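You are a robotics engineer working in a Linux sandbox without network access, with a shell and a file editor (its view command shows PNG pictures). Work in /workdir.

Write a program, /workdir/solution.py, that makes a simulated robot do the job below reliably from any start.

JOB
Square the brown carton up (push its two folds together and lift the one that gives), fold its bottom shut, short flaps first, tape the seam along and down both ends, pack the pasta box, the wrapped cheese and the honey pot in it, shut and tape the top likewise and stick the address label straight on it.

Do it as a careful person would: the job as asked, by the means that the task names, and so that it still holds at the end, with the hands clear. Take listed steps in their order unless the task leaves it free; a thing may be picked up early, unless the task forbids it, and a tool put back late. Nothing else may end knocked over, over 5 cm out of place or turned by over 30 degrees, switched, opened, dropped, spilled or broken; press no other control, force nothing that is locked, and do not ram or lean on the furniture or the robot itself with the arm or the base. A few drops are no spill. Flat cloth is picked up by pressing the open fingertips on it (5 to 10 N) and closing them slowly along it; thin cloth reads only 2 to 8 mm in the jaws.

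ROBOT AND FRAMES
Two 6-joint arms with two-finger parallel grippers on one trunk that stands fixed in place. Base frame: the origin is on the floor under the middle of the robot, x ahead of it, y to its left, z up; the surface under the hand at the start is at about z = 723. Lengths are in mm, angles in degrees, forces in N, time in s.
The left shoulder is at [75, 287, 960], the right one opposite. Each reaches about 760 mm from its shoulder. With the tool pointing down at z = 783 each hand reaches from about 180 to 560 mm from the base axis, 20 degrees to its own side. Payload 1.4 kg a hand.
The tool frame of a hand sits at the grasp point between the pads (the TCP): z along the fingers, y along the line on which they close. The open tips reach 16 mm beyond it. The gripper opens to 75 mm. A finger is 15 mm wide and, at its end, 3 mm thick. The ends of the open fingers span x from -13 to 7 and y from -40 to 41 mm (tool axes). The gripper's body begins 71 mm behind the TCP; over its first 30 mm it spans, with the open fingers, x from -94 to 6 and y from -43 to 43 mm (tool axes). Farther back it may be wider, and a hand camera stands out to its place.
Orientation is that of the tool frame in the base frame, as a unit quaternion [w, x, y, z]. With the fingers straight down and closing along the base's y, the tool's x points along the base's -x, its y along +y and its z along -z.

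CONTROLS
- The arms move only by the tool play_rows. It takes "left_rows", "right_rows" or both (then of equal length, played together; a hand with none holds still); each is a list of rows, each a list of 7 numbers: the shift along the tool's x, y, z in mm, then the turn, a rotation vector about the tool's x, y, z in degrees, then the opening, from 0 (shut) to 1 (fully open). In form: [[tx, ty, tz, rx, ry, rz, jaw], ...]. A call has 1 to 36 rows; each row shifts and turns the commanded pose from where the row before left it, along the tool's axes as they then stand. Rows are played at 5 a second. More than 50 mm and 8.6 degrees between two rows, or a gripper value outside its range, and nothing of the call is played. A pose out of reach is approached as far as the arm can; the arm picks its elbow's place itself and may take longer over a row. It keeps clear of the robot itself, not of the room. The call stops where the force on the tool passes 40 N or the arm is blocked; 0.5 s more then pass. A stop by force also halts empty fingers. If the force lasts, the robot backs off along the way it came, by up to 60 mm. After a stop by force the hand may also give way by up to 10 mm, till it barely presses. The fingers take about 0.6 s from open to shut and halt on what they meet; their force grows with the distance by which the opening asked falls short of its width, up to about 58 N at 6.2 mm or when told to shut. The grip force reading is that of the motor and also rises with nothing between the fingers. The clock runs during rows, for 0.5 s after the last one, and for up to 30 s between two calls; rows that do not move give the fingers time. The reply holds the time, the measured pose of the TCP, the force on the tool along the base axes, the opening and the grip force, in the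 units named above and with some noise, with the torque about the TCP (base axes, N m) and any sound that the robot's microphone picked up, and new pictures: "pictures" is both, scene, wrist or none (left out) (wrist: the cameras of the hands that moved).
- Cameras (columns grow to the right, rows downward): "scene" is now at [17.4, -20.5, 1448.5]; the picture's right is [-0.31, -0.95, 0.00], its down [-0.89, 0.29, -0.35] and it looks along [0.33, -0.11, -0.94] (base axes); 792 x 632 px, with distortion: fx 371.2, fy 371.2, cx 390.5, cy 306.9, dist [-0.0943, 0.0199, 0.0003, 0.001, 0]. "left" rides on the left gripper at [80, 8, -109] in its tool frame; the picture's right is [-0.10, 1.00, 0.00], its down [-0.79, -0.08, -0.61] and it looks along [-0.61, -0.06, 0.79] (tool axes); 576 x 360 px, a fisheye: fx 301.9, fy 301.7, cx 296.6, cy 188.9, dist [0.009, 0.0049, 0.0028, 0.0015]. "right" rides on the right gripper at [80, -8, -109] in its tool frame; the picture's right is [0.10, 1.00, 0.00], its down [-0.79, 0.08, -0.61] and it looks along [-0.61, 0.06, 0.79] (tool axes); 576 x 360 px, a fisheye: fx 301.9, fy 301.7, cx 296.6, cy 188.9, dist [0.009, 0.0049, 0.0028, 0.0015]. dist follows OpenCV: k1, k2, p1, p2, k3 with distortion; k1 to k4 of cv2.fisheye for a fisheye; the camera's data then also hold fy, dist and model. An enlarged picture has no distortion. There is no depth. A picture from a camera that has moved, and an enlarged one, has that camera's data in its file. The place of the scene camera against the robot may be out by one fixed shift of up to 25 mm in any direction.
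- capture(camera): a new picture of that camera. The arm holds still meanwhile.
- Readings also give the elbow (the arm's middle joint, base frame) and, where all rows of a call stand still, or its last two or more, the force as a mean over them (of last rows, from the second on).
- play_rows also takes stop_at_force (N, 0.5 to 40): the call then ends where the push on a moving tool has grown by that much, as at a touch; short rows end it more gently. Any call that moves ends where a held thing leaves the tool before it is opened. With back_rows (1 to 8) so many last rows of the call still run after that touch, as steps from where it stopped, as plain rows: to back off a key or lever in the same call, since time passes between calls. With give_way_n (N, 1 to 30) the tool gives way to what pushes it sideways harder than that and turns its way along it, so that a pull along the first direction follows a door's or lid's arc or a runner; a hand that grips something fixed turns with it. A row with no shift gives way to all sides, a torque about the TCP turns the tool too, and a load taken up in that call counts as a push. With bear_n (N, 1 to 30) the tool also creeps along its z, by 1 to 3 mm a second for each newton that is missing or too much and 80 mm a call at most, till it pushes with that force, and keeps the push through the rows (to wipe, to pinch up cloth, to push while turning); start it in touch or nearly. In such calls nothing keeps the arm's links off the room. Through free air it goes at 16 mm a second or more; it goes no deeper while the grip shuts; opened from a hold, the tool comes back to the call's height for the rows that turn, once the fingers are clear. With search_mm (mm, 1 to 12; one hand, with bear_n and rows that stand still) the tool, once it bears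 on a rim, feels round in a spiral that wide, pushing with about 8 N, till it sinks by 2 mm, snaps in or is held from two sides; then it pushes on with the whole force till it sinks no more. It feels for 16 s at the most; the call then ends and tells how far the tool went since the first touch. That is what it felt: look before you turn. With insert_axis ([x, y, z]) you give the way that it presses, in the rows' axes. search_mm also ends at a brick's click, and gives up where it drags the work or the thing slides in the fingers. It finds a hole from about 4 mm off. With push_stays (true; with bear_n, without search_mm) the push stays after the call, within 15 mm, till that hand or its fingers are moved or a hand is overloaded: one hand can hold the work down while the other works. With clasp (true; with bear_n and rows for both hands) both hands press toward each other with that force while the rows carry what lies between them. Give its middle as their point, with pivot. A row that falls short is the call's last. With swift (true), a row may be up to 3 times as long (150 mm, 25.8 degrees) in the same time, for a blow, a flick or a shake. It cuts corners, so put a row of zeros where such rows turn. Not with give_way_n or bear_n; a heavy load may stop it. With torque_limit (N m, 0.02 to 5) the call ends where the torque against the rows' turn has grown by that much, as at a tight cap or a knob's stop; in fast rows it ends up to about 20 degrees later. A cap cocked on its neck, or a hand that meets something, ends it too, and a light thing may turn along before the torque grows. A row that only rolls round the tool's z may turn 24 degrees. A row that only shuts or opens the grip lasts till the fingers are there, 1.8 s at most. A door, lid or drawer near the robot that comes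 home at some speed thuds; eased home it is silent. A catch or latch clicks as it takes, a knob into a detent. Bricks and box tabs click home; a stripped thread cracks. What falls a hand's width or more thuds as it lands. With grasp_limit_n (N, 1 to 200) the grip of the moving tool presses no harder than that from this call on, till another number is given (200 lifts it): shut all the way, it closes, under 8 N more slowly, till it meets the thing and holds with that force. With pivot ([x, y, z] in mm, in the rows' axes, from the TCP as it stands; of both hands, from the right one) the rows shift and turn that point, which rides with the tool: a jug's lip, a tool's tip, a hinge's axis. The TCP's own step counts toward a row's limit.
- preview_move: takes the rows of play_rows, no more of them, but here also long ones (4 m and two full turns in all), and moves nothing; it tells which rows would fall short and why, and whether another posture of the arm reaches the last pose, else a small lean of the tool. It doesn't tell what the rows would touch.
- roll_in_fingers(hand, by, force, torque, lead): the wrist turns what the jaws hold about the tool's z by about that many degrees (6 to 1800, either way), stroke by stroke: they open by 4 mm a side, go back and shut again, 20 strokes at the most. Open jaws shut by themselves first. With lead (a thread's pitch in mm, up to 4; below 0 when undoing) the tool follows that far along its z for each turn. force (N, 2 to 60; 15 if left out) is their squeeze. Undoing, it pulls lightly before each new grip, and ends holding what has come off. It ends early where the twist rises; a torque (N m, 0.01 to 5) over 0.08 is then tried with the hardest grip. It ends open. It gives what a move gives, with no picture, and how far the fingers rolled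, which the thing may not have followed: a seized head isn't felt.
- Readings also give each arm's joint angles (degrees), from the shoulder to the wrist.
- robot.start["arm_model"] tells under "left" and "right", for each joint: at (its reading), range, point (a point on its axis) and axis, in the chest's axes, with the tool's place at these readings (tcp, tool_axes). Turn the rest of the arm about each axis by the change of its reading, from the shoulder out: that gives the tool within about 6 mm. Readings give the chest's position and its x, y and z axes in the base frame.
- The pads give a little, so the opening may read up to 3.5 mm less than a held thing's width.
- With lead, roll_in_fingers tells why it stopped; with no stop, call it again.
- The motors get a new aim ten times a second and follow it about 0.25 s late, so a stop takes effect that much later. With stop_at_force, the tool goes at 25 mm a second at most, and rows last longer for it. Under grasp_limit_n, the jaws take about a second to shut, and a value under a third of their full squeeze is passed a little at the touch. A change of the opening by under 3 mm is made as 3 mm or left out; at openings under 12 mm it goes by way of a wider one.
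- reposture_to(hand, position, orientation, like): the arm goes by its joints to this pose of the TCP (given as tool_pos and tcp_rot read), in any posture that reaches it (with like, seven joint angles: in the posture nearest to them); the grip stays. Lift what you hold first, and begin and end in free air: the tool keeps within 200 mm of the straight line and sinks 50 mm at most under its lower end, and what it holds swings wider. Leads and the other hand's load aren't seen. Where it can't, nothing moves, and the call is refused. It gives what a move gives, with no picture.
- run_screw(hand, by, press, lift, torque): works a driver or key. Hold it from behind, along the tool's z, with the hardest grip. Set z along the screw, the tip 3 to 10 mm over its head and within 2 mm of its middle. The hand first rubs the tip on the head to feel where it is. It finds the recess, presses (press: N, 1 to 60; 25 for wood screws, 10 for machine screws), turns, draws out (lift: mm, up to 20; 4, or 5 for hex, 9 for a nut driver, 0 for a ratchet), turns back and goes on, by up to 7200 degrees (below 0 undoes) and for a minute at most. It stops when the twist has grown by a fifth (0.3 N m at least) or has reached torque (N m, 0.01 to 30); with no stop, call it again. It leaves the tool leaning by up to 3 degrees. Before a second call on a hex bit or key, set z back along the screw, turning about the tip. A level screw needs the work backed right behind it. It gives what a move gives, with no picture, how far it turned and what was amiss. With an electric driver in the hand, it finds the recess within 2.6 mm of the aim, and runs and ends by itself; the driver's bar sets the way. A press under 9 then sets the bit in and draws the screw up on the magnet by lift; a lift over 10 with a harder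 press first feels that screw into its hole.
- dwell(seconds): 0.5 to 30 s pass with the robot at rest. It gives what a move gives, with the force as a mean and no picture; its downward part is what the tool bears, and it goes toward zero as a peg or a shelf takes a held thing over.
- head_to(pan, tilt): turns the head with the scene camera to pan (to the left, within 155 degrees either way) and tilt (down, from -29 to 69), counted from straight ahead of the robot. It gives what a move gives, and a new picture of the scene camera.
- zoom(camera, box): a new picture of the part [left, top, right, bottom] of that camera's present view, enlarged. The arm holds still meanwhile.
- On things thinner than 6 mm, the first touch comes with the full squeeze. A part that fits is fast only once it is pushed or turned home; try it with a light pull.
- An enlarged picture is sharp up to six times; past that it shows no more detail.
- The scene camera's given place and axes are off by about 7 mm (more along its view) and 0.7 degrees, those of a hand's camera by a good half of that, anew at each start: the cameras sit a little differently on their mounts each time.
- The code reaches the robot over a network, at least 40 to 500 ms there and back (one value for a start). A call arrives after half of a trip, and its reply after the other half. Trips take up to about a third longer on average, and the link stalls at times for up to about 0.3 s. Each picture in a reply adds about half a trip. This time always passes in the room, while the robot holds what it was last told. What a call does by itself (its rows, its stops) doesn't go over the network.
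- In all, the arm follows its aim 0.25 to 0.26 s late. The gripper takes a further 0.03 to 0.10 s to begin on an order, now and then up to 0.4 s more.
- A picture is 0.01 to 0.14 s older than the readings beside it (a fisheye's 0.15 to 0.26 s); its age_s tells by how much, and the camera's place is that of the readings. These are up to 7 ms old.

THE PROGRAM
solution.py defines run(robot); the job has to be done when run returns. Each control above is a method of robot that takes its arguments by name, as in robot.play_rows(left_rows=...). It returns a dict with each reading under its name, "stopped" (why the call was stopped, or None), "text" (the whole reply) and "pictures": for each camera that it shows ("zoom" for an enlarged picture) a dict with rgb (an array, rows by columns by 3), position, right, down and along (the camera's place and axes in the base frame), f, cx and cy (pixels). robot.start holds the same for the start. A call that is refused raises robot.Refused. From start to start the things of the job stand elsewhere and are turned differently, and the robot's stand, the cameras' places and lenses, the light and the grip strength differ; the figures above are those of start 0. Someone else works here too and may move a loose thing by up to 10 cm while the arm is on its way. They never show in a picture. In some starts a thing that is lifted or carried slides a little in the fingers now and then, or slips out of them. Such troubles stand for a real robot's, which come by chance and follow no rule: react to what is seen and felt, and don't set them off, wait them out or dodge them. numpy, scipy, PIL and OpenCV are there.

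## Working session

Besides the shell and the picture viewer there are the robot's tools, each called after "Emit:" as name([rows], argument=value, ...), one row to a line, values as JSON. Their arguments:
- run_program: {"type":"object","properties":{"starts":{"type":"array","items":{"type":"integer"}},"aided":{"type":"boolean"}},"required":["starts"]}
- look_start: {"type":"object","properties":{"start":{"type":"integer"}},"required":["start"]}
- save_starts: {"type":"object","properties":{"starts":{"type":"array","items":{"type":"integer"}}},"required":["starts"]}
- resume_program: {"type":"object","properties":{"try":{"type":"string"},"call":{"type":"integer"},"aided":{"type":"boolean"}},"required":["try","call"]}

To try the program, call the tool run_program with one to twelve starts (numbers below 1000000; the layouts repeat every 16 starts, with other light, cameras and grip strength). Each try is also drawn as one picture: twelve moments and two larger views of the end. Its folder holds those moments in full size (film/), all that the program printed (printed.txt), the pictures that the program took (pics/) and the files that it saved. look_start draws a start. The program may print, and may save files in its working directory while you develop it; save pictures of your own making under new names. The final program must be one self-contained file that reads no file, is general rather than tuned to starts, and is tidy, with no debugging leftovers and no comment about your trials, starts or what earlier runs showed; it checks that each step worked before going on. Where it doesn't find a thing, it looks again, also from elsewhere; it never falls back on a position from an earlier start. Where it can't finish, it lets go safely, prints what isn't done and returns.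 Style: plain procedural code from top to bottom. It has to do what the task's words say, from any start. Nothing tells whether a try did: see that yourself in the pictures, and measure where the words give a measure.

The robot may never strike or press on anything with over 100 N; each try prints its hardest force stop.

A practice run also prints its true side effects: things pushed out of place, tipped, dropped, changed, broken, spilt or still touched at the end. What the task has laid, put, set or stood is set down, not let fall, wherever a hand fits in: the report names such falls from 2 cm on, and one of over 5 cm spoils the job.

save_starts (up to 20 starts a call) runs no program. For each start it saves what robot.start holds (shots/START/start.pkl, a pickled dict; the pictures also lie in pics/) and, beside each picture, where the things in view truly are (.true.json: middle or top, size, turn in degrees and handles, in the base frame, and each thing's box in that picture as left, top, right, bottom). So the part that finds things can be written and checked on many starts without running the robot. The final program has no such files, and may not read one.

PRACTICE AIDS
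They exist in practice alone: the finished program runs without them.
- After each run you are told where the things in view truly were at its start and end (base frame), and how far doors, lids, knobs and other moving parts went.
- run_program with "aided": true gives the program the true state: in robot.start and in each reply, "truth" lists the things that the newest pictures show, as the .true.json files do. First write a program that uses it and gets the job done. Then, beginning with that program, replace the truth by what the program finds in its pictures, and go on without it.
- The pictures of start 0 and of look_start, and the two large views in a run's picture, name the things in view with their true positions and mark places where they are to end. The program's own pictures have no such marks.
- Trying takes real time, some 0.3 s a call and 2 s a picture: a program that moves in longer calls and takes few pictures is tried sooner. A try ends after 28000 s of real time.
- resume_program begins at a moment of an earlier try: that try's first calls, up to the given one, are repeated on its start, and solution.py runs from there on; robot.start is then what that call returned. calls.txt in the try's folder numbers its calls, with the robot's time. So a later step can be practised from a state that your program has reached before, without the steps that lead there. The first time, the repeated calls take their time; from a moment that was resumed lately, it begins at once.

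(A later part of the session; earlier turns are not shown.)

```bash
cd /workdir && wc -l src/*.py dev/z_dev.py && cat src/y_run.py && cat src/l_pack.py
```

```text
   186 src/a_geometry.py
   296 src/b_motion.py
   298 src/c_seeing.py
   143 src/d_calibrate.py
   130 src/e_carton.py
   103 src/f_look.py
   186 src/g_square.py
   178 src/h_turn.py
    98 src/i_flaps.py
   299 src/j_tape.py
    52 src/k_flip.py
   146 src/l_pack.py
    41 src/m_top.py
    96 src/n_label.py
    13 src/y_run.py
   112 dev/z_dev.py
  2377 total
# ---------------------------------------------------------------- the job

STEPS = (("measuring the arms", calibrate), ("finding the things", survey), ("squaring the carton up", square_up),
         ("standing it up", stand_up), ("folding its bottom shut", fold_bottom), ("taping its bottom", tape_bottom),
         ("turning it over", turn_over), ("packing it", pack), ("folding its top shut", fold_top), ("taping its top", tape_top),
         ("sticking the label on", stick_label))


def begin(robot):
    LINK.update(robot=robot, reading=robot.start)
    for hand in SIDE:
        ARM[hand].update(errors=USUAL_ERRORS, trim=np.zeros(6), load=None, aim={"jaw": JAW_SPAN, "at": TIP})
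        take_over(hand)
# ---------------------------------------------------------------- packing

FLOOR = 10 - HEIGHT / 2 - BOARD / 2
# For each of the goods: its hand, its size, its weight, how hard and how far below its top it is gripped,
# the hand's pitches, its place in the carton (along and across), and the roll that keeps the hand off the wall there.
GOODS = {"pasta box": {"hand": "left", "size": vec(110, 52, 60), "weight": 2.0, "grip": 14, "depth": 8, "pitches": (12, 18, 6, 0), "slot": (24, -34), "roll": 12},
         "wrapped cheese": {"hand": "left", "size": vec(100, 50, 40), "weight": 1.5, "grip": 6, "depth": 7, "pitches": (10, 5, 0, -5), "slot": (3, 20), "roll": 0},
         "honey pot": {"hand": "right", "size": vec(52, 52, 63), "weight": 1.5, "grip": 15, "depth": 16, "pitches": (46, 40), "slot": (86, 22), "roll": 0}}


def spread_flaps():
    """Bends the long flaps outward, out of the hands' way."""
    def finger(hand, side, angle):
        axes = pointing(hand, 15, np.interp(angle, (-60, 0), (14, 8)), 0, yaw_of(carton))
        return flap_way(carton, side, angle, 62, axes, np.interp(angle, (-30, 0), (4, 0)), sense=-1)

    sides = {"left": LEFT, "right": RIGHT}
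    for _ in range(3):
        carton = WORLD["carton"]
        for hand, side in sides.items():
            travel(hand, shifted(finger(hand, side, 17), 50 * Z), rest=0)
        if not has_moved(carton):
            settle(*SIDE, within=3)
            move({hand: [finger(hand, side, angle) for angle in (17, 0, -15, -30, -45, -58)] for hand, side in sides.items()}, mm=12)
            #D tell('spread', off('left'), off('right'))
            wait(10)
            move({hand: [shifted(finger(hand, side, angle), up * Z, push=0 * Z) for angle, up in ((-40, 0), (-10, 5), (-10, 60))] for hand, side in sides.items()}, mm=15)
        if look_at_carton({**carton, "upper": vec(0, 0, -30, -30)}, flaps=(4, 4, 15, 15))["upper"][2:].max() < -20:
            return
    raise Trouble("the long flaps do not stay apart")


def grasp_way(name, thing, yaw, pitch, roll):
    goods = GOODS[name]
    return way(thing["place"] + Z * (goods["size"][2] - goods["depth"]), pointing(goods["hand"], pitch, roll, 0, yaw), JAW_SPAN, TCP)


def best_grasp(name, thing):
    """The heading, pitch and roll that give the hand most room at a thing."""
    hand, (length, width, _) = GOODS[name]["hand"], GOODS[name]["size"]
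    yaws = thing["yaw"] + vec(-180, 0, 180) if length > width else np.arange(-105, 46, 15)
    solids = surroundings(but=name) + list(boards(WORLD["carton"]).values())
    choices = [(yaw, pitch, roll) for roll in (0, 8, -8, 16, -16, 24, -24) for pitch in GOODS[name]["pitches"] for yaw in sorted(yaws, key=abs)]
    return choose(choices, lambda c: ease(hand, [drawn_back(grasp_way(name, thing, *c), *back) for back in ((0, 0), (65, 15))], solids) - abs(c[2]) / 8, 5)


def pick_up(name):
    """Takes one of the goods from the table; tells whether it is in the hand."""
    goods, thing = GOODS[name], find_thing(name)
    hand, (length, width, height) = goods["hand"], goods["size"]
    (yaw, pitch, roll), worth = best_grasp(name, thing)
    #D print('  grasp', name, yaw, pitch, roll, worth)
    travel(hand, drawn_back(grasp_way(name, thing, yaw, pitch, roll), 65, 15), rest=1.2)
    thing = confirmed(hand, name)
    if not thing:
        return False
    grasp = grasp_way(name, thing, yaw, pitch, roll)
    move({hand: [drawn_back(grasp, 25, 12)]}, mm=12, rest=0.4)
    settle(hand, within=1.5)
    move({hand: [grasp]}, mm=8, rest=0.4)
    settle(hand, within=2)
    move({hand: [aim(hand, jaw=0)]}, grasp_limit_n=goods["grip"], rest=1.2)
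    #D tell('grip', read_gap(hand), off(hand), LINK['reading'][hand + '_finger_force'])
    if abs(read_gap(hand) - width + 1) > 5:
        move({hand: [aim(hand, jaw=JAW_SPAN)]}, rest=0.8)
        move({hand: [aim(hand, 80 * Z)]}, mm=12)
        return False
    own = pointing(hand, pitch).T
    foot = own @ (turn(-Z * yaw) @ (thing["place"] - where(hand, TCP)) * (1, 0, 1))
    balls = np.array([(x, 0, z, 27) for x in np.linspace(-1, 1, 4) * (length / 2 - 22) for z in (22, height - 22)])
    ARM[hand]["load"] = {"weight": goods["weight"], "middle": foot + own @ Z * height / 2, "balls": carried(balls, foot, own),
                         "pose": (foot, own), "up": Z @ own.T}
    del WORLD["things"][name]
    lifts = [[aim(hand, aside + up * Z) for up in (8, 45, 80)] for aside in (0 * X, -15 * X, 15 * X, -15 * Y, 15 * Y)]
    move({hand: [aim(hand, 8 * Z)] + choose(lifts, lambda lift: ease(hand, lift, surroundings()), 3)[0]}, mm=10, rest=0.4)
    return True


def slot_way(name, up=0, back=0):
    """The hand with one of the goods over its place on the carton's floor. The thing may tilt a little for the hand's sake."""
    goods, carton = GOODS[name], WORLD["carton"]
    foot, own = ARM[goods["hand"]]["load"]["pose"]
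    pitch, aloft = np.clip(goods["pitches"][0] - np.degrees(np.arcsin(own[2, 0])), -8, 8), np.interp(up, (70, 185), (0, 14))
    tilt = turn(-X * SIDE[goods["hand"]] * (goods["roll"] + aloft)) @ turn(-Y * (pitch + aloft / 2))
    place = vec(*goods["slot"], FLOOR) + vec(-back, 0, up + np.abs(tilt[2, :2]) @ goods["size"][:2] / 2)
    return way(carton["middle"] + carton["axes"] @ place, carton["axes"] @ tilt @ own.T, 0, foot)


def put_in(name):
    hand, back = GOODS[name]["hand"], max(GOODS[name]["slot"][0] - 60, 0)
    travel(hand, slot_way(name, 185, back))
    track_carton(WORLD["carton"])
    path = [slot_way(name, 185, back), slot_way(name, 100, back), slot_way(name, 70)]
    move({hand: path[1:]}, mm=14, rest=0.4)
    settle(hand, within=1.5)
    move({hand: [slot_way(name, 12)]}, mm=9, rest=0.4)
    settle(hand, within=2.5)
    move({hand: [slot_way(name, -1)]}, mm=4, rest=0.4)
    ARM[hand]["load"], jaw = None, GOODS[name]["size"][1] + 9
    move({hand: [aim(hand)]}, rest=0.2)
    #D tell('low', off(hand), force(hand), read_gap(hand), in_carton(name))
    move({hand: [aim(hand, jaw=jaw)]}, rest=0.8)
    move({hand: [{**point, "jaw": jaw} for point in path[::-1]]}, mm=14)


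def seen_inside(name):
    """One of the goods as it lies in the carton, or nothing if it isn't seen near its place there."""
    carton = look_at_carton(flaps=(4, 4, 6, 6))
    slot = carton["middle"] + carton["axes"] @ vec(*GOODS[name]["slot"], FLOOR)
    yaws = yaw_of(carton) + np.arange(-18, 19, 6) if len(ZONES[name][2]) > 1 else [0]
    thing = locate(scene_picture(slot + 50 * Z, 140), name, slot, 36, yaws, 4, slot[2], boards(carton).values())
    #D print('  inside', name, (thing['place'] - carton['middle']) @ carton['axes'], thing['yaw'] - yaw_of(carton), '%.2f %.2f' % (thing['share'], thing['colour']), thing['count'], in_carton(name)); shot('in', slot, 170)
    return thing if likeness(thing) > 0.5 else None


def push_to_wall(pasta):
    """Slides the pasta box against the right wall, which leaves room for the fingers beside it."""
    carton = WORLD["carton"]
    along, across, _ = (pasta["place"] - carton["middle"]) @ carton["axes"]

    def finger(across, up, newtons=0):
        place = carton["middle"] + carton["axes"] @ vec(np.clip(along, 12, 32), across, FLOOR + up)
        return way(place, pointing("left", 12, 14, 0, yaw_of(carton)), 0, vec(-1, -3, 16), -newtons * carton["axes"][:, 1])

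    travel("left", finger(across + 44, 190))
    move({"left": [finger(across + 44, 18)]}, mm=16, rest=0.4)
    move({"left": [finger(-27, 18, 2)]}, mm=6, rest=0.4)
    #D tell('pushed', off('left'), in_carton('pasta box'))
    move({"left": [finger(-8, 25), finger(0, 190)]}, mm=16)


def pack_one(name):
    for _ in range(4):
        if pick_up(name):
            put_in(name)
            thing = seen_inside(name)
            if thing:
                return thing
    raise Trouble(f"the {name} does not get into the carton")


def pack():
    spread_flaps()
    push_to_wall(pack_one("pasta box"))
    pack_one("wrapped cheese")
    pack_one("honey pot")
```

```bash
cd /workdir && cat src/a_geometry.py src/b_motion.py
```

```text
"""Squares up, shuts, tapes, packs and labels a carton with two arms.

Lengths are in mm, angles in degrees and forces in N. All places are in the frame in which the
scene camera and both arms are brought to agree at the start; it lies close to the base frame.
"""
import itertools
import re

import cv2
import numpy as np
from scipy.optimize import least_squares
from scipy.spatial.transform import Rotation

X, Y, Z = np.eye(3)
SIDE = {"left": 1, "right": -1}
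OTHER = {"left": "right", "right": "left"}
TABLE_Z, MAT_Z = 720.0, 723.0


class Trouble(Exception):
    """A step did not go as it should."""


class Slip(Trouble):
    """A held thing has left the fingers."""


# ---------------------------------------------------------------- geometry

def vec(*values):
    return np.array(values, float)


def norm(v):
    return np.linalg.norm(v, axis=-1)


def unit(v):
    return v / norm(v)


def sin(angle):
    return np.sin(np.radians(angle))


def cos(angle):
    return np.cos(np.radians(angle))


def heading(v):
    return np.degrees(np.arctan2(v[1], v[0]))


def wrapped(angle, period=360):
    return (angle + period / 2) % period - period / 2


def turn(vector):
    """The rotation matrix of a rotation vector."""
    return cv2.Rodrigues(np.radians(vector))[0]


def turn_of(matrix):
    """The rotation vector of a rotation matrix."""
    return np.degrees(Rotation.from_matrix(matrix).as_rotvec())


def frame(z, y):
    """Axes with the given z, and with y as near as it can be to the given one."""
    z = unit(z)
    y = unit(y - z * (z @ y))
    return np.column_stack([np.cross(y, z), y, z])


def pointing(hand, pitch=0, roll=0, spin=0, yaw=0):
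    """Tool axes: from straight down, pitched ahead, rolled to the middle and spun about the fingers."""
    s = SIDE[hand]
    return turn(Z * yaw) @ turn(-X * s * roll) @ turn(-Y * pitch) @ frame(-Z, Y) @ turn(-Z * s * spin)


def block(low, high):
    """An upright solid between two corners. A solid is its middle, its axes and its half sizes."""
    low, high = vec(*low), vec(*high)
    return (low + high) / 2, np.eye(3), (high - low) / 2


def gap_to_solids(balls, solids):
    middle, axes, half = (np.array(part) for part in zip(*solids))
    beyond = np.abs((balls[None, :, :3] - middle[:, None]) @ axes) - half[:, None]
    return (norm(np.maximum(beyond, 0)) + np.minimum(beyond.max(2), 0) - balls[:, 3]).min()


def gap_to_balls(a, b):
    return (norm(a[:, None, :3] - b[None, :, :3]) - a[:, None, 3] - b[None, :, 3]).min()


def carried(balls, place, axes):
    """Balls (x, y, z, radius) that are given in a frame of their own, set at its place."""
    return np.column_stack([place + balls[:, :3] @ axes.T, balls[:, 3]])


# ---------------------------------------------------------------- the arms

LOWEST = vec(-148, -88, 2, -88, 2, -118)
HIGHEST = vec(173, 118, 175, 88, 178, 118)
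STIFFNESS = vec(300, 200, 210, 12.5, 12.9, 9.7)  # N m per radian
ROOT = {hand: vec(60, 300 * s, 960) for hand, s in SIDE.items()}
SHOULDER, UPPER_ARM, FOREARM, WRIST, BEND = 20.0, 264.0, 252.2, 74.0, 13.76
WRIST_TO_TCP = vec(44, 0, 166.6)
TCP, TIP = vec(0, 0, 0), vec(-1, 0, 16)
JAW_SPAN = 75.0
HEAD = block((-120, -110, 0), (110, 110, 1550))
OWN_BODY = [block((-200, -445, 0), (160, 445, 862))] + [block((0, y - 62, 0), (122, y + 62, 1010)) for y in (-300, 300)]


def chain(hand, q):
    """For joint angles q: the TCP, the tool's axes, a point on each joint's axis, and these axes."""
    s = SIDE[hand]
    out = vec(cos(q[0]), -s * sin(q[0]), 0)
    across = vec(-out[1], out[0], 0)
    pitch = q[1] + q[2] + q[3]
    upper, fore, last, fifth = (sin(a) * out + cos(a) * Z for a in (q[1], q[1] + q[2] - BEND, pitch, pitch - 90))
    shoulder = ROOT[hand] + SHOULDER * out
    elbow = shoulder + UPPER_ARM * upper
    knuckle = elbow + FOREARM * fore
    wrist = knuckle + WRIST * last
    z = sin(q[4]) * last - s * cos(q[4]) * across
    side = sin(q[4]) * across + s * cos(q[4]) * last
    axes = np.column_stack([-fifth * cos(q[5]) - s * side * sin(q[5]), side * cos(q[5]) - s * fifth * sin(q[5]), z])
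    points = np.array([ROOT[hand], shoulder, elbow, knuckle, wrist, wrist])
    return wrist + axes @ WRIST_TO_TCP, axes, points, np.array([-s * Z, across, across, across, s * fifth, -s * z])


def joints_for(hand, place, axes):
    """The joint angles, elbow up, for a pose of the TCP."""
    s = SIDE[hand]
    wrist = place - axes @ WRIST_TO_TCP - ROOT[hand]
    bearing = heading(wrist)
    out = vec(cos(bearing), sin(bearing), 0)
    z = axes[:, 2]
    pitch = wrapped(heading((z[2], z @ out)) - 135) + 135
    fifth = sin(pitch) * Z - cos(pitch) * out
    ahead, up = norm(wrist[:2]) - SHOULDER - WRIST * sin(pitch), wrist[2] - WRIST * cos(pitch)
    stretch = (ahead ** 2 + up ** 2 - UPPER_ARM ** 2 - FOREARM ** 2) / (2 * UPPER_ARM * FOREARM)
    elbow = np.degrees(np.arccos(np.clip(stretch, -1, 1)))
    shoulder = heading((up, ahead)) - heading((UPPER_ARM + FOREARM * cos(elbow), FOREARM * sin(elbow)))
    swing = np.degrees(np.arcsin(np.clip(z[1] * out[0] - z[0] * out[1], -1, 1)))
    spin = heading((-fifth @ axes[:, 0], fifth @ axes[:, 1]))
    return vec(-s * bearing, shoulder, elbow + BEND, pitch - shoulder - elbow - BEND, 90 + s * swing, -s * spin)


def levers(hand, q, at):
    """How far the tool's point `at` goes for a radian of each joint."""
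    place, axes, points, joint_axes = chain(hand, q)
    return np.cross(joint_axes, place + axes @ at - points)


def spare(hand, q):
    """About how many degrees are left to the joints' limits, to full stretch and to the robot's own body."""
    place, axes, points, _ = chain(hand, q)
    balls = np.vstack([carried(hand_balls(hand, 40), place, axes), np.column_stack([points[3:5], (45, 36)])])
    ahead = (points[4] - points[0]) @ unit(points[1] - points[0])
    return min((q - LOWEST).min(), (HIGHEST - q).min(), q[2] - BEND - 12, q[1] + 45, ahead / 4 - 10, gap_to_solids(balls, OWN_BODY) / 2 - 2)


def hand_balls(hand, jaw):
    """Balls that fill the hand, in its own frame; the first three are its camera."""
    s = SIDE[hand]
    balls = [(85, 8 * s, -122, 22), (45, 4 * s, -128, 8), (10, 2 * s, -130, 8), (-44, 0, -135, 31), (-78, 0, -110, 18)]
    balls += [(x, y, -86, 20) for x in (-76, -44, -12) for y in (-25, 25)]
    balls += [(x, y, -77, 8) for x in (-88, -58, -28, 0) for y in (-37, 37)]
    finger = ((-1, 1, 10, 6), (-4, 3, -4, 8), (-4, 6, -22, 10), (-22, 6, -28, 10), (-6, 10, -44, 13),
              (-36, 10, -46, 13), (-6, 13, -62, 14), (-42, 13, -64, 14), (-80, 13, -66, 14))
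    return np.array(balls + [(x, k * (jaw / 2 + y), z, r) for x, y, z, r in finger for k in (-1, 1)], float)


def arm_balls(hand, q):
    """Balls that fill the arm's links."""
    _, _, points, axes = chain(hand, q)
    _, shoulder, elbow, knuckle, wrist, _ = points
    fifth = SIDE[hand] * axes[4]
    bulge = elbow + 60 * turn(axes[1] * (q[1] + q[2] - 90)) @ Z
    balls = [(*p, 42) for p in np.linspace(shoulder, elbow, 6)[1:]] + [(*p, 36) for p in np.linspace(bulge, knuckle, 7)]
    return np.array(balls + [(*knuckle, 45), (*(knuckle + wrist) / 2 + 35 * fifth, 38), (*wrist + 50 * fifth, 38), (*wrist, 36)])


# ---------------------------------------------------------------- moving

LINK = {"robot": None, "reading": None, "heard": []}
WORLD = {"scene": (np.eye(3), np.zeros(3)), "mat": vec(420, 0, MAT_Z), "carton": None, "things": {}, "pan": None, "laid": np.inf}
ARM = {hand: {} for hand in SIDE}


def call(name, **arguments):
    """Uses one of the robot's controls, and keeps its readings and what it heard."""
    try:
        reply = getattr(LINK["robot"], name)(**arguments)
    except LINK["robot"].Refused as refusal:
        raise Trouble(f"{name} was refused: {refusal}")
    if "left_tool_pos" in reply:
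        LINK["reading"] = reply
    for line in reply["text"].splitlines():
        if line.startswith("heard:"):
            LINK["heard"] += [sound.strip() for sound in line[6:].split(",")]
    return reply


def read_pose(hand):
    w, x, y, z = LINK["reading"][hand + "_tcp_rot"]
    return vec(*LINK["reading"][hand + "_tool_pos"]), Rotation.from_quat([x, y, z, w]).as_matrix()


def read_joints(hand):
    return joints_for(hand, *read_pose(hand))


def read_gap(hand):
    return LINK["reading"][hand + "_finger_gap"]


def true_pose(hand, q, errors=None):
    """Where the tool is when the joints read q. Errors: six of the joints, then shift and tilt of the root."""
    errors = ARM[hand]["errors"] if errors is None else errors
    place, axes = chain(hand, q + errors[:6])[:2]
    tilt = turn(vec(*errors[9:11], 0))
    return ROOT[hand] + errors[6:9] + tilt @ (place - ROOT[hand]), tilt @ axes


def pose_of(hand):
    return true_pose(hand, read_joints(hand))


def where(hand, at=TIP):
    place, axes = pose_of(hand)
    return place + axes @ at


def way(place, axes, jaw=None, at=TIP, push=np.zeros(3)):
    """A way point: the tool's point `at` is at the place and pushes with a force; the jaws' gap is in mm."""
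    return {"place": place, "axes": axes, "jaw": jaw, "at": at, "push": push}


def shifted(point, shift=np.zeros(3), **changes):
    return {**point, "place": point["place"] + shift, **changes}


def aim(hand, shift=np.zeros(3), **changes):
    """The way point that the hand was last sent to, with changes."""
    return shifted(ARM[hand]["aim"], shift, **changes)


def joints_at(hand, point):
    """What the joints read at a way point."""
    errors = ARM[hand]["errors"]
    untilt = turn(vec(*errors[9:11], 0)).T
    place = point["place"] - point["axes"] @ point["at"] - ROOT[hand] - errors[6:9]
    return joints_for(hand, ROOT[hand] + untilt @ place, untilt @ point["axes"]) - errors[:6]


def way_at(hand, q, jaw, at=TIP):
    place, axes = true_pose(hand, q)
    return way(place + axes @ at, axes, jaw, at)


def led_joints(hand, point):
    """The joint angles that bring the soft arm to a way point: they lead by what each joint bears."""
    q, load = joints_at(hand, point), ARM[hand]["load"]
    torque = levers(hand, q, point["at"]) @ point["push"]
    if load:
        torque += levers(hand, q, load["middle"]) @ Z * load["weight"]
    return q + np.degrees(torque / 1000 / STIFFNESS)


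def command_for(hand, point):
    """The joint angles to ask for; where the wrist is at a limit, the point keeps its place and the tool leans."""
    wanted = led_joints(hand, point) + ARM[hand]["trim"]
    q = np.clip(wanted, LOWEST + 0.7, HIGHEST - 0.7)
    lever = levers(hand, q, point["at"])
    q[:3] += np.linalg.lstsq(lever[:3].T, (wanted - q) @ lever, rcond=0.05)[0]
    return q


def take_over(hand):
    """Goes on from where the hand is, as the robot does at the start and after a stop."""
    arm = ARM[hand]
    arm["sent"] = read_pose(hand)
    arm["aim"] = way_at(hand, read_joints(hand), arm["aim"]["jaw"], arm["aim"]["at"])


def rows_for(paths):
    """Rows for lists of way points. Each comes with the number of its point and the poses that it asks for."""
    poses = {hand: ARM[hand]["sent"] for hand in paths}
    for index, points in enumerate(zip(*paths.values())):
        goals = {hand: chain(hand, command_for(hand, point))[:2] for hand, point in zip(paths, points)}
        steps = {hand: (goals[hand][0] - place, turn_of(axes.T @ goals[hand][1])) for hand, (place, axes) in poses.items()}
        parts = int(max(max(norm(shift) / 48, norm(twist) / 8.3) for shift, twist in steps.values())) + 1
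        for _ in range(parts):
            row = {}
            for (hand, (shift, twist)), point in zip(steps.items(), points):
                place, axes = poses[hand]
                row[hand] = [*map(float, axes.T @ shift / parts), *map(float, twist / parts), float(np.clip(point["jaw"] / JAW_SPAN, 0, 1))]
                poses = {**poses, hand: (place + shift / parts, axes @ turn(twist / parts))}
            yield row, index, poses


def play(paths, rest=0, **options):
    """Plays lists of way points, one a row, for one hand or both, and waits for `rest` seconds.

    It passes over a point that is just out of reach, and goes on if a thing has only shifted in the fingers.
    """
    paths = {hand: points + points[-1:] * round(5 * rest) for hand, points in paths.items()}
    while all(paths.values()):
        rows = list(itertools.islice(rows_for(paths), 36))
        reply = call("play_rows", **{hand + "_rows": [row[hand] for row, _, _ in rows] for hand in paths}, **options)
        loose = re.search(r"row (\d+) \((left|right) hand\): the held thing left", reply["text"])
        short = re.findall(r"(left|right) hand out of reach, [^:]*: row (\d+) .*?short by ([\d.]+) mm", reply["text"])
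        _, done, poses = rows[min(int(loose[1] if loose else short[0][1] if short else 36), len(rows)) - 1]
        for hand in paths:
            ARM[hand].update(sent=poses[hand], aim=paths[hand][done])
        for hand in paths if reply["stopped"] else [one[0] for one in short]:
            take_over(hand)
        if loose:
            wait(1.5)
            if read_gap(loose[2]) < 0.3:
                raise Slip(f"the {loose[2]} hand has lost its hold")
        elif reply["stopped"] or any(float(one[2]) > 20 for one in short):
            raise Trouble(reply["stopped"] or "a pose was out of reach")
        for hand in paths:
            ARM[hand]["aim"] = paths[hand][done]
        passed = not loose and bool(short or len(rows) < 36)
        paths = {hand: points[done + passed:] for hand, points in paths.items()}


def move(paths, mm=20, deg=5, **options):
    """Moves one hand or both straight through their way points, by at most mm and deg a row."""
    last = {hand: ARM[hand]["aim"] for hand in paths}
    fine = {hand: [] for hand in paths}
    for together in zip(*paths.values()):
        legs = {}
        for hand, b in zip(paths, together):
            a = last[hand]
            a = shifted(a, a["axes"] @ (b["at"] - a["at"]), at=b["at"])
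            last[hand] = b = {**b, "jaw": a["jaw"] if b["jaw"] is None else b["jaw"]}
            legs[hand] = a, b, turn_of(a["axes"].T @ b["axes"])
        count = max(max((norm(b["place"] - a["place"]) + 2 * norm(b["push"] - a["push"])) / mm, norm(twist) / deg)
                    for a, b, twist in legs.values())
        for t in np.linspace(0, 1, int(count + 2 - 1e-6) if count > 1 else 2)[1:]:
            for hand, (a, b, twist) in legs.items():
                blend = {key: a[key] + (b[key] - a[key]) * t for key in ("place", "jaw", "push")}
                fine[hand].append({**b, **blend, "axes": a["axes"] @ turn(twist * t)})
    play(fine, **options)


def wait(seconds):
    while seconds > 0:
        call("dwell", seconds=float(np.clip(seconds, 0.5, 30)))
        seconds -= 30


def lag(hand):
    """How far a hand is from its aim."""
    return where(hand, aim(hand)["at"]) - aim(hand)["place"]


def settle(*hands, within=1.0):
    """Brings free hands to their aim: what the joints fall short by is added to the command."""
    for _ in range(4):
        if all(norm(lag(hand)) < within for hand in hands):
            return
        for hand in hands:
            short = joints_at(hand, aim(hand)) - read_joints(hand)
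            ARM[hand]["trim"] = np.clip(ARM[hand]["trim"] + 0.8 * short, -6, 6)
        play({hand: [aim(hand)] for hand in hands}, rest=0.6)


def body_balls(hand, q, jaw, loaded=True):
    """Balls that fill the hand, what it holds and the arm."""
    own = [hand_balls(hand, jaw)] + ([ARM[hand]["load"]["balls"]] if loaded and ARM[hand]["load"] else [])
    return np.vstack([carried(np.vstack(own), *true_pose(hand, q)), arm_balls(hand, q)])


def surroundings(but=None):
    """The things beside the mat as solids; whatever stands behind the mat counts as one wall that leans back."""
    x, y, _ = WORLD["mat"]
    solids = [block((near + back, -700, 0), (1200, left, top)) for back, top in ((0, 850), (30, 1000))
              for near, left in ((max(x + 180, 605), min(y, x - 410) + 10), (x + 180, y - 100))]
    return solids + [solid for name, thing in WORLD["things"].items() if name != but for solid in thing["solids"]]


def obstacles():
    """All that a hand on its way keeps clear of. Till the things are found, the table counts as higher."""
    table = block((WORLD["mat"][0] - 185, -700, 0), (1200, 900, MAT_Z if WORLD["things"] else 800))
    return [table, HEAD] + surroundings() + (list(boards(WORLD["carton"]).values()) if WORLD["carton"] else [])


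def ease(hand, points, solids=None):
    """How well the way points suit an arm: its spare degrees, or half its room (mm) if that is less."""
    least = np.inf
    for point in points:
        least = min(least, spare(hand, led_joints(hand, point)))
        if solids and least > -10:
            least = min(least, gap_to_solids(body_balls(hand, joints_at(hand, point), point["jaw"] or 0), solids) / 2)
    return least


def choose(choices, worth, enough=7):
    """The first of the choices that is worth enough, or else the best."""
    best, most = None, -np.inf
    for choice in choices:
        value = worth(choice)
        if value > most:
            best, most = choice, value
        if most >= enough:
            break
    return best, most


def room_for(hand, jaw):
    """A function that tells how much room (mm) the arm has at given joint angles."""
    solids, other = obstacles(), OTHER[hand]
    other_arm = body_balls(other, read_joints(other), read_gap(other))

    def room(q):
        balls = body_balls(hand, q, jaw)
        return min(gap_to_solids(balls, solids), gap_to_balls(balls, other_arm), 20 + 4 * spare(hand, q))
    return room


def route(hand, corners, pace):
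    """Joint angles, one set a row, that ease from corner to corner."""
    path = []
    for a, b in zip(corners, corners[1:]):
        poses = [chain(hand, q)[:2] for q in np.linspace(a, b, 5)]
        length = sum(max(norm(p1 - p0) / 36, norm(turn_of(r0.T @ r1)) / 6.5) for (p0, r0), (p1, r1) in zip(poses, poses[1:]))
        t = np.linspace(0, 1, int(1.25 * length / pace) + 3)[1:]
        path += list(a + np.outer(t - 0.3 * np.sin(2 * np.pi * t) / (2 * np.pi), b - a))
    return path


def travel(hand, point, rest=0.6):
    """Takes a hand through free air to a way point, round whatever stands between."""
    jaw = aim(hand)["jaw"] if point["jaw"] is None else point["jaw"]
    start, end = (np.clip(joints_at(hand, p), LOWEST, HIGHEST) for p in (aim(hand), point))
    room = room_for(hand, max(jaw, read_gap(hand)))
    ends = [(chain(hand, q)[0], room(q)) for q in (start, end)]
    load = ARM[hand]["load"]

    def lack(q):
        place, axes = chain(hand, q)[:2]
        wanted = min(22, *(there - 3 + 0.15 * norm(place - end_place) for end_place, there in ends))
        lean = np.degrees(np.arccos(np.clip(axes[2] @ load["up"], -1, 1))) - 40 if load and "up" in load else 0
        return max(wanted - room(q), lean)

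    dice = np.random.default_rng(0)
    best, least = None, np.inf
    for attempt in range(600):
        stops = np.linspace(start, end, 2 + (attempt > 0) + (attempt > 150))
        stops[1:-1] += dice.normal(size=stops[1:-1].shape) * min(6 + attempt / 5, 30)
        path = route(hand, stops, 0.65 if load else 1)
        worst = 0
        for k in dice.permutation(len(path)):
            worst = max(worst, lack(path[k]))
            if worst >= least:
                break
        if worst < least:
            best, least = path, worst
        if least <= 0:
            break
    if least > 15:
        raise Trouble(f"the {hand} arm finds no way")
    ARM[hand]["trim"] = np.zeros(6)
    play({hand: [way_at(hand, q, jaw) for q in best[:-1]] + [{**point, "jaw": jaw}]}, rest=rest)


def park(*hands):
    """Takes the hands out to the sides, clear of the scene camera's view."""
    for hand in hands or SIDE:
        point = way(vec(330, 520 * SIDE[hand], 1000), pointing(hand, 10, yaw=35 * SIDE[hand]))
        if norm(aim(hand)["place"] - point["place"]) > 60:
            travel(hand, point, rest=0)
```

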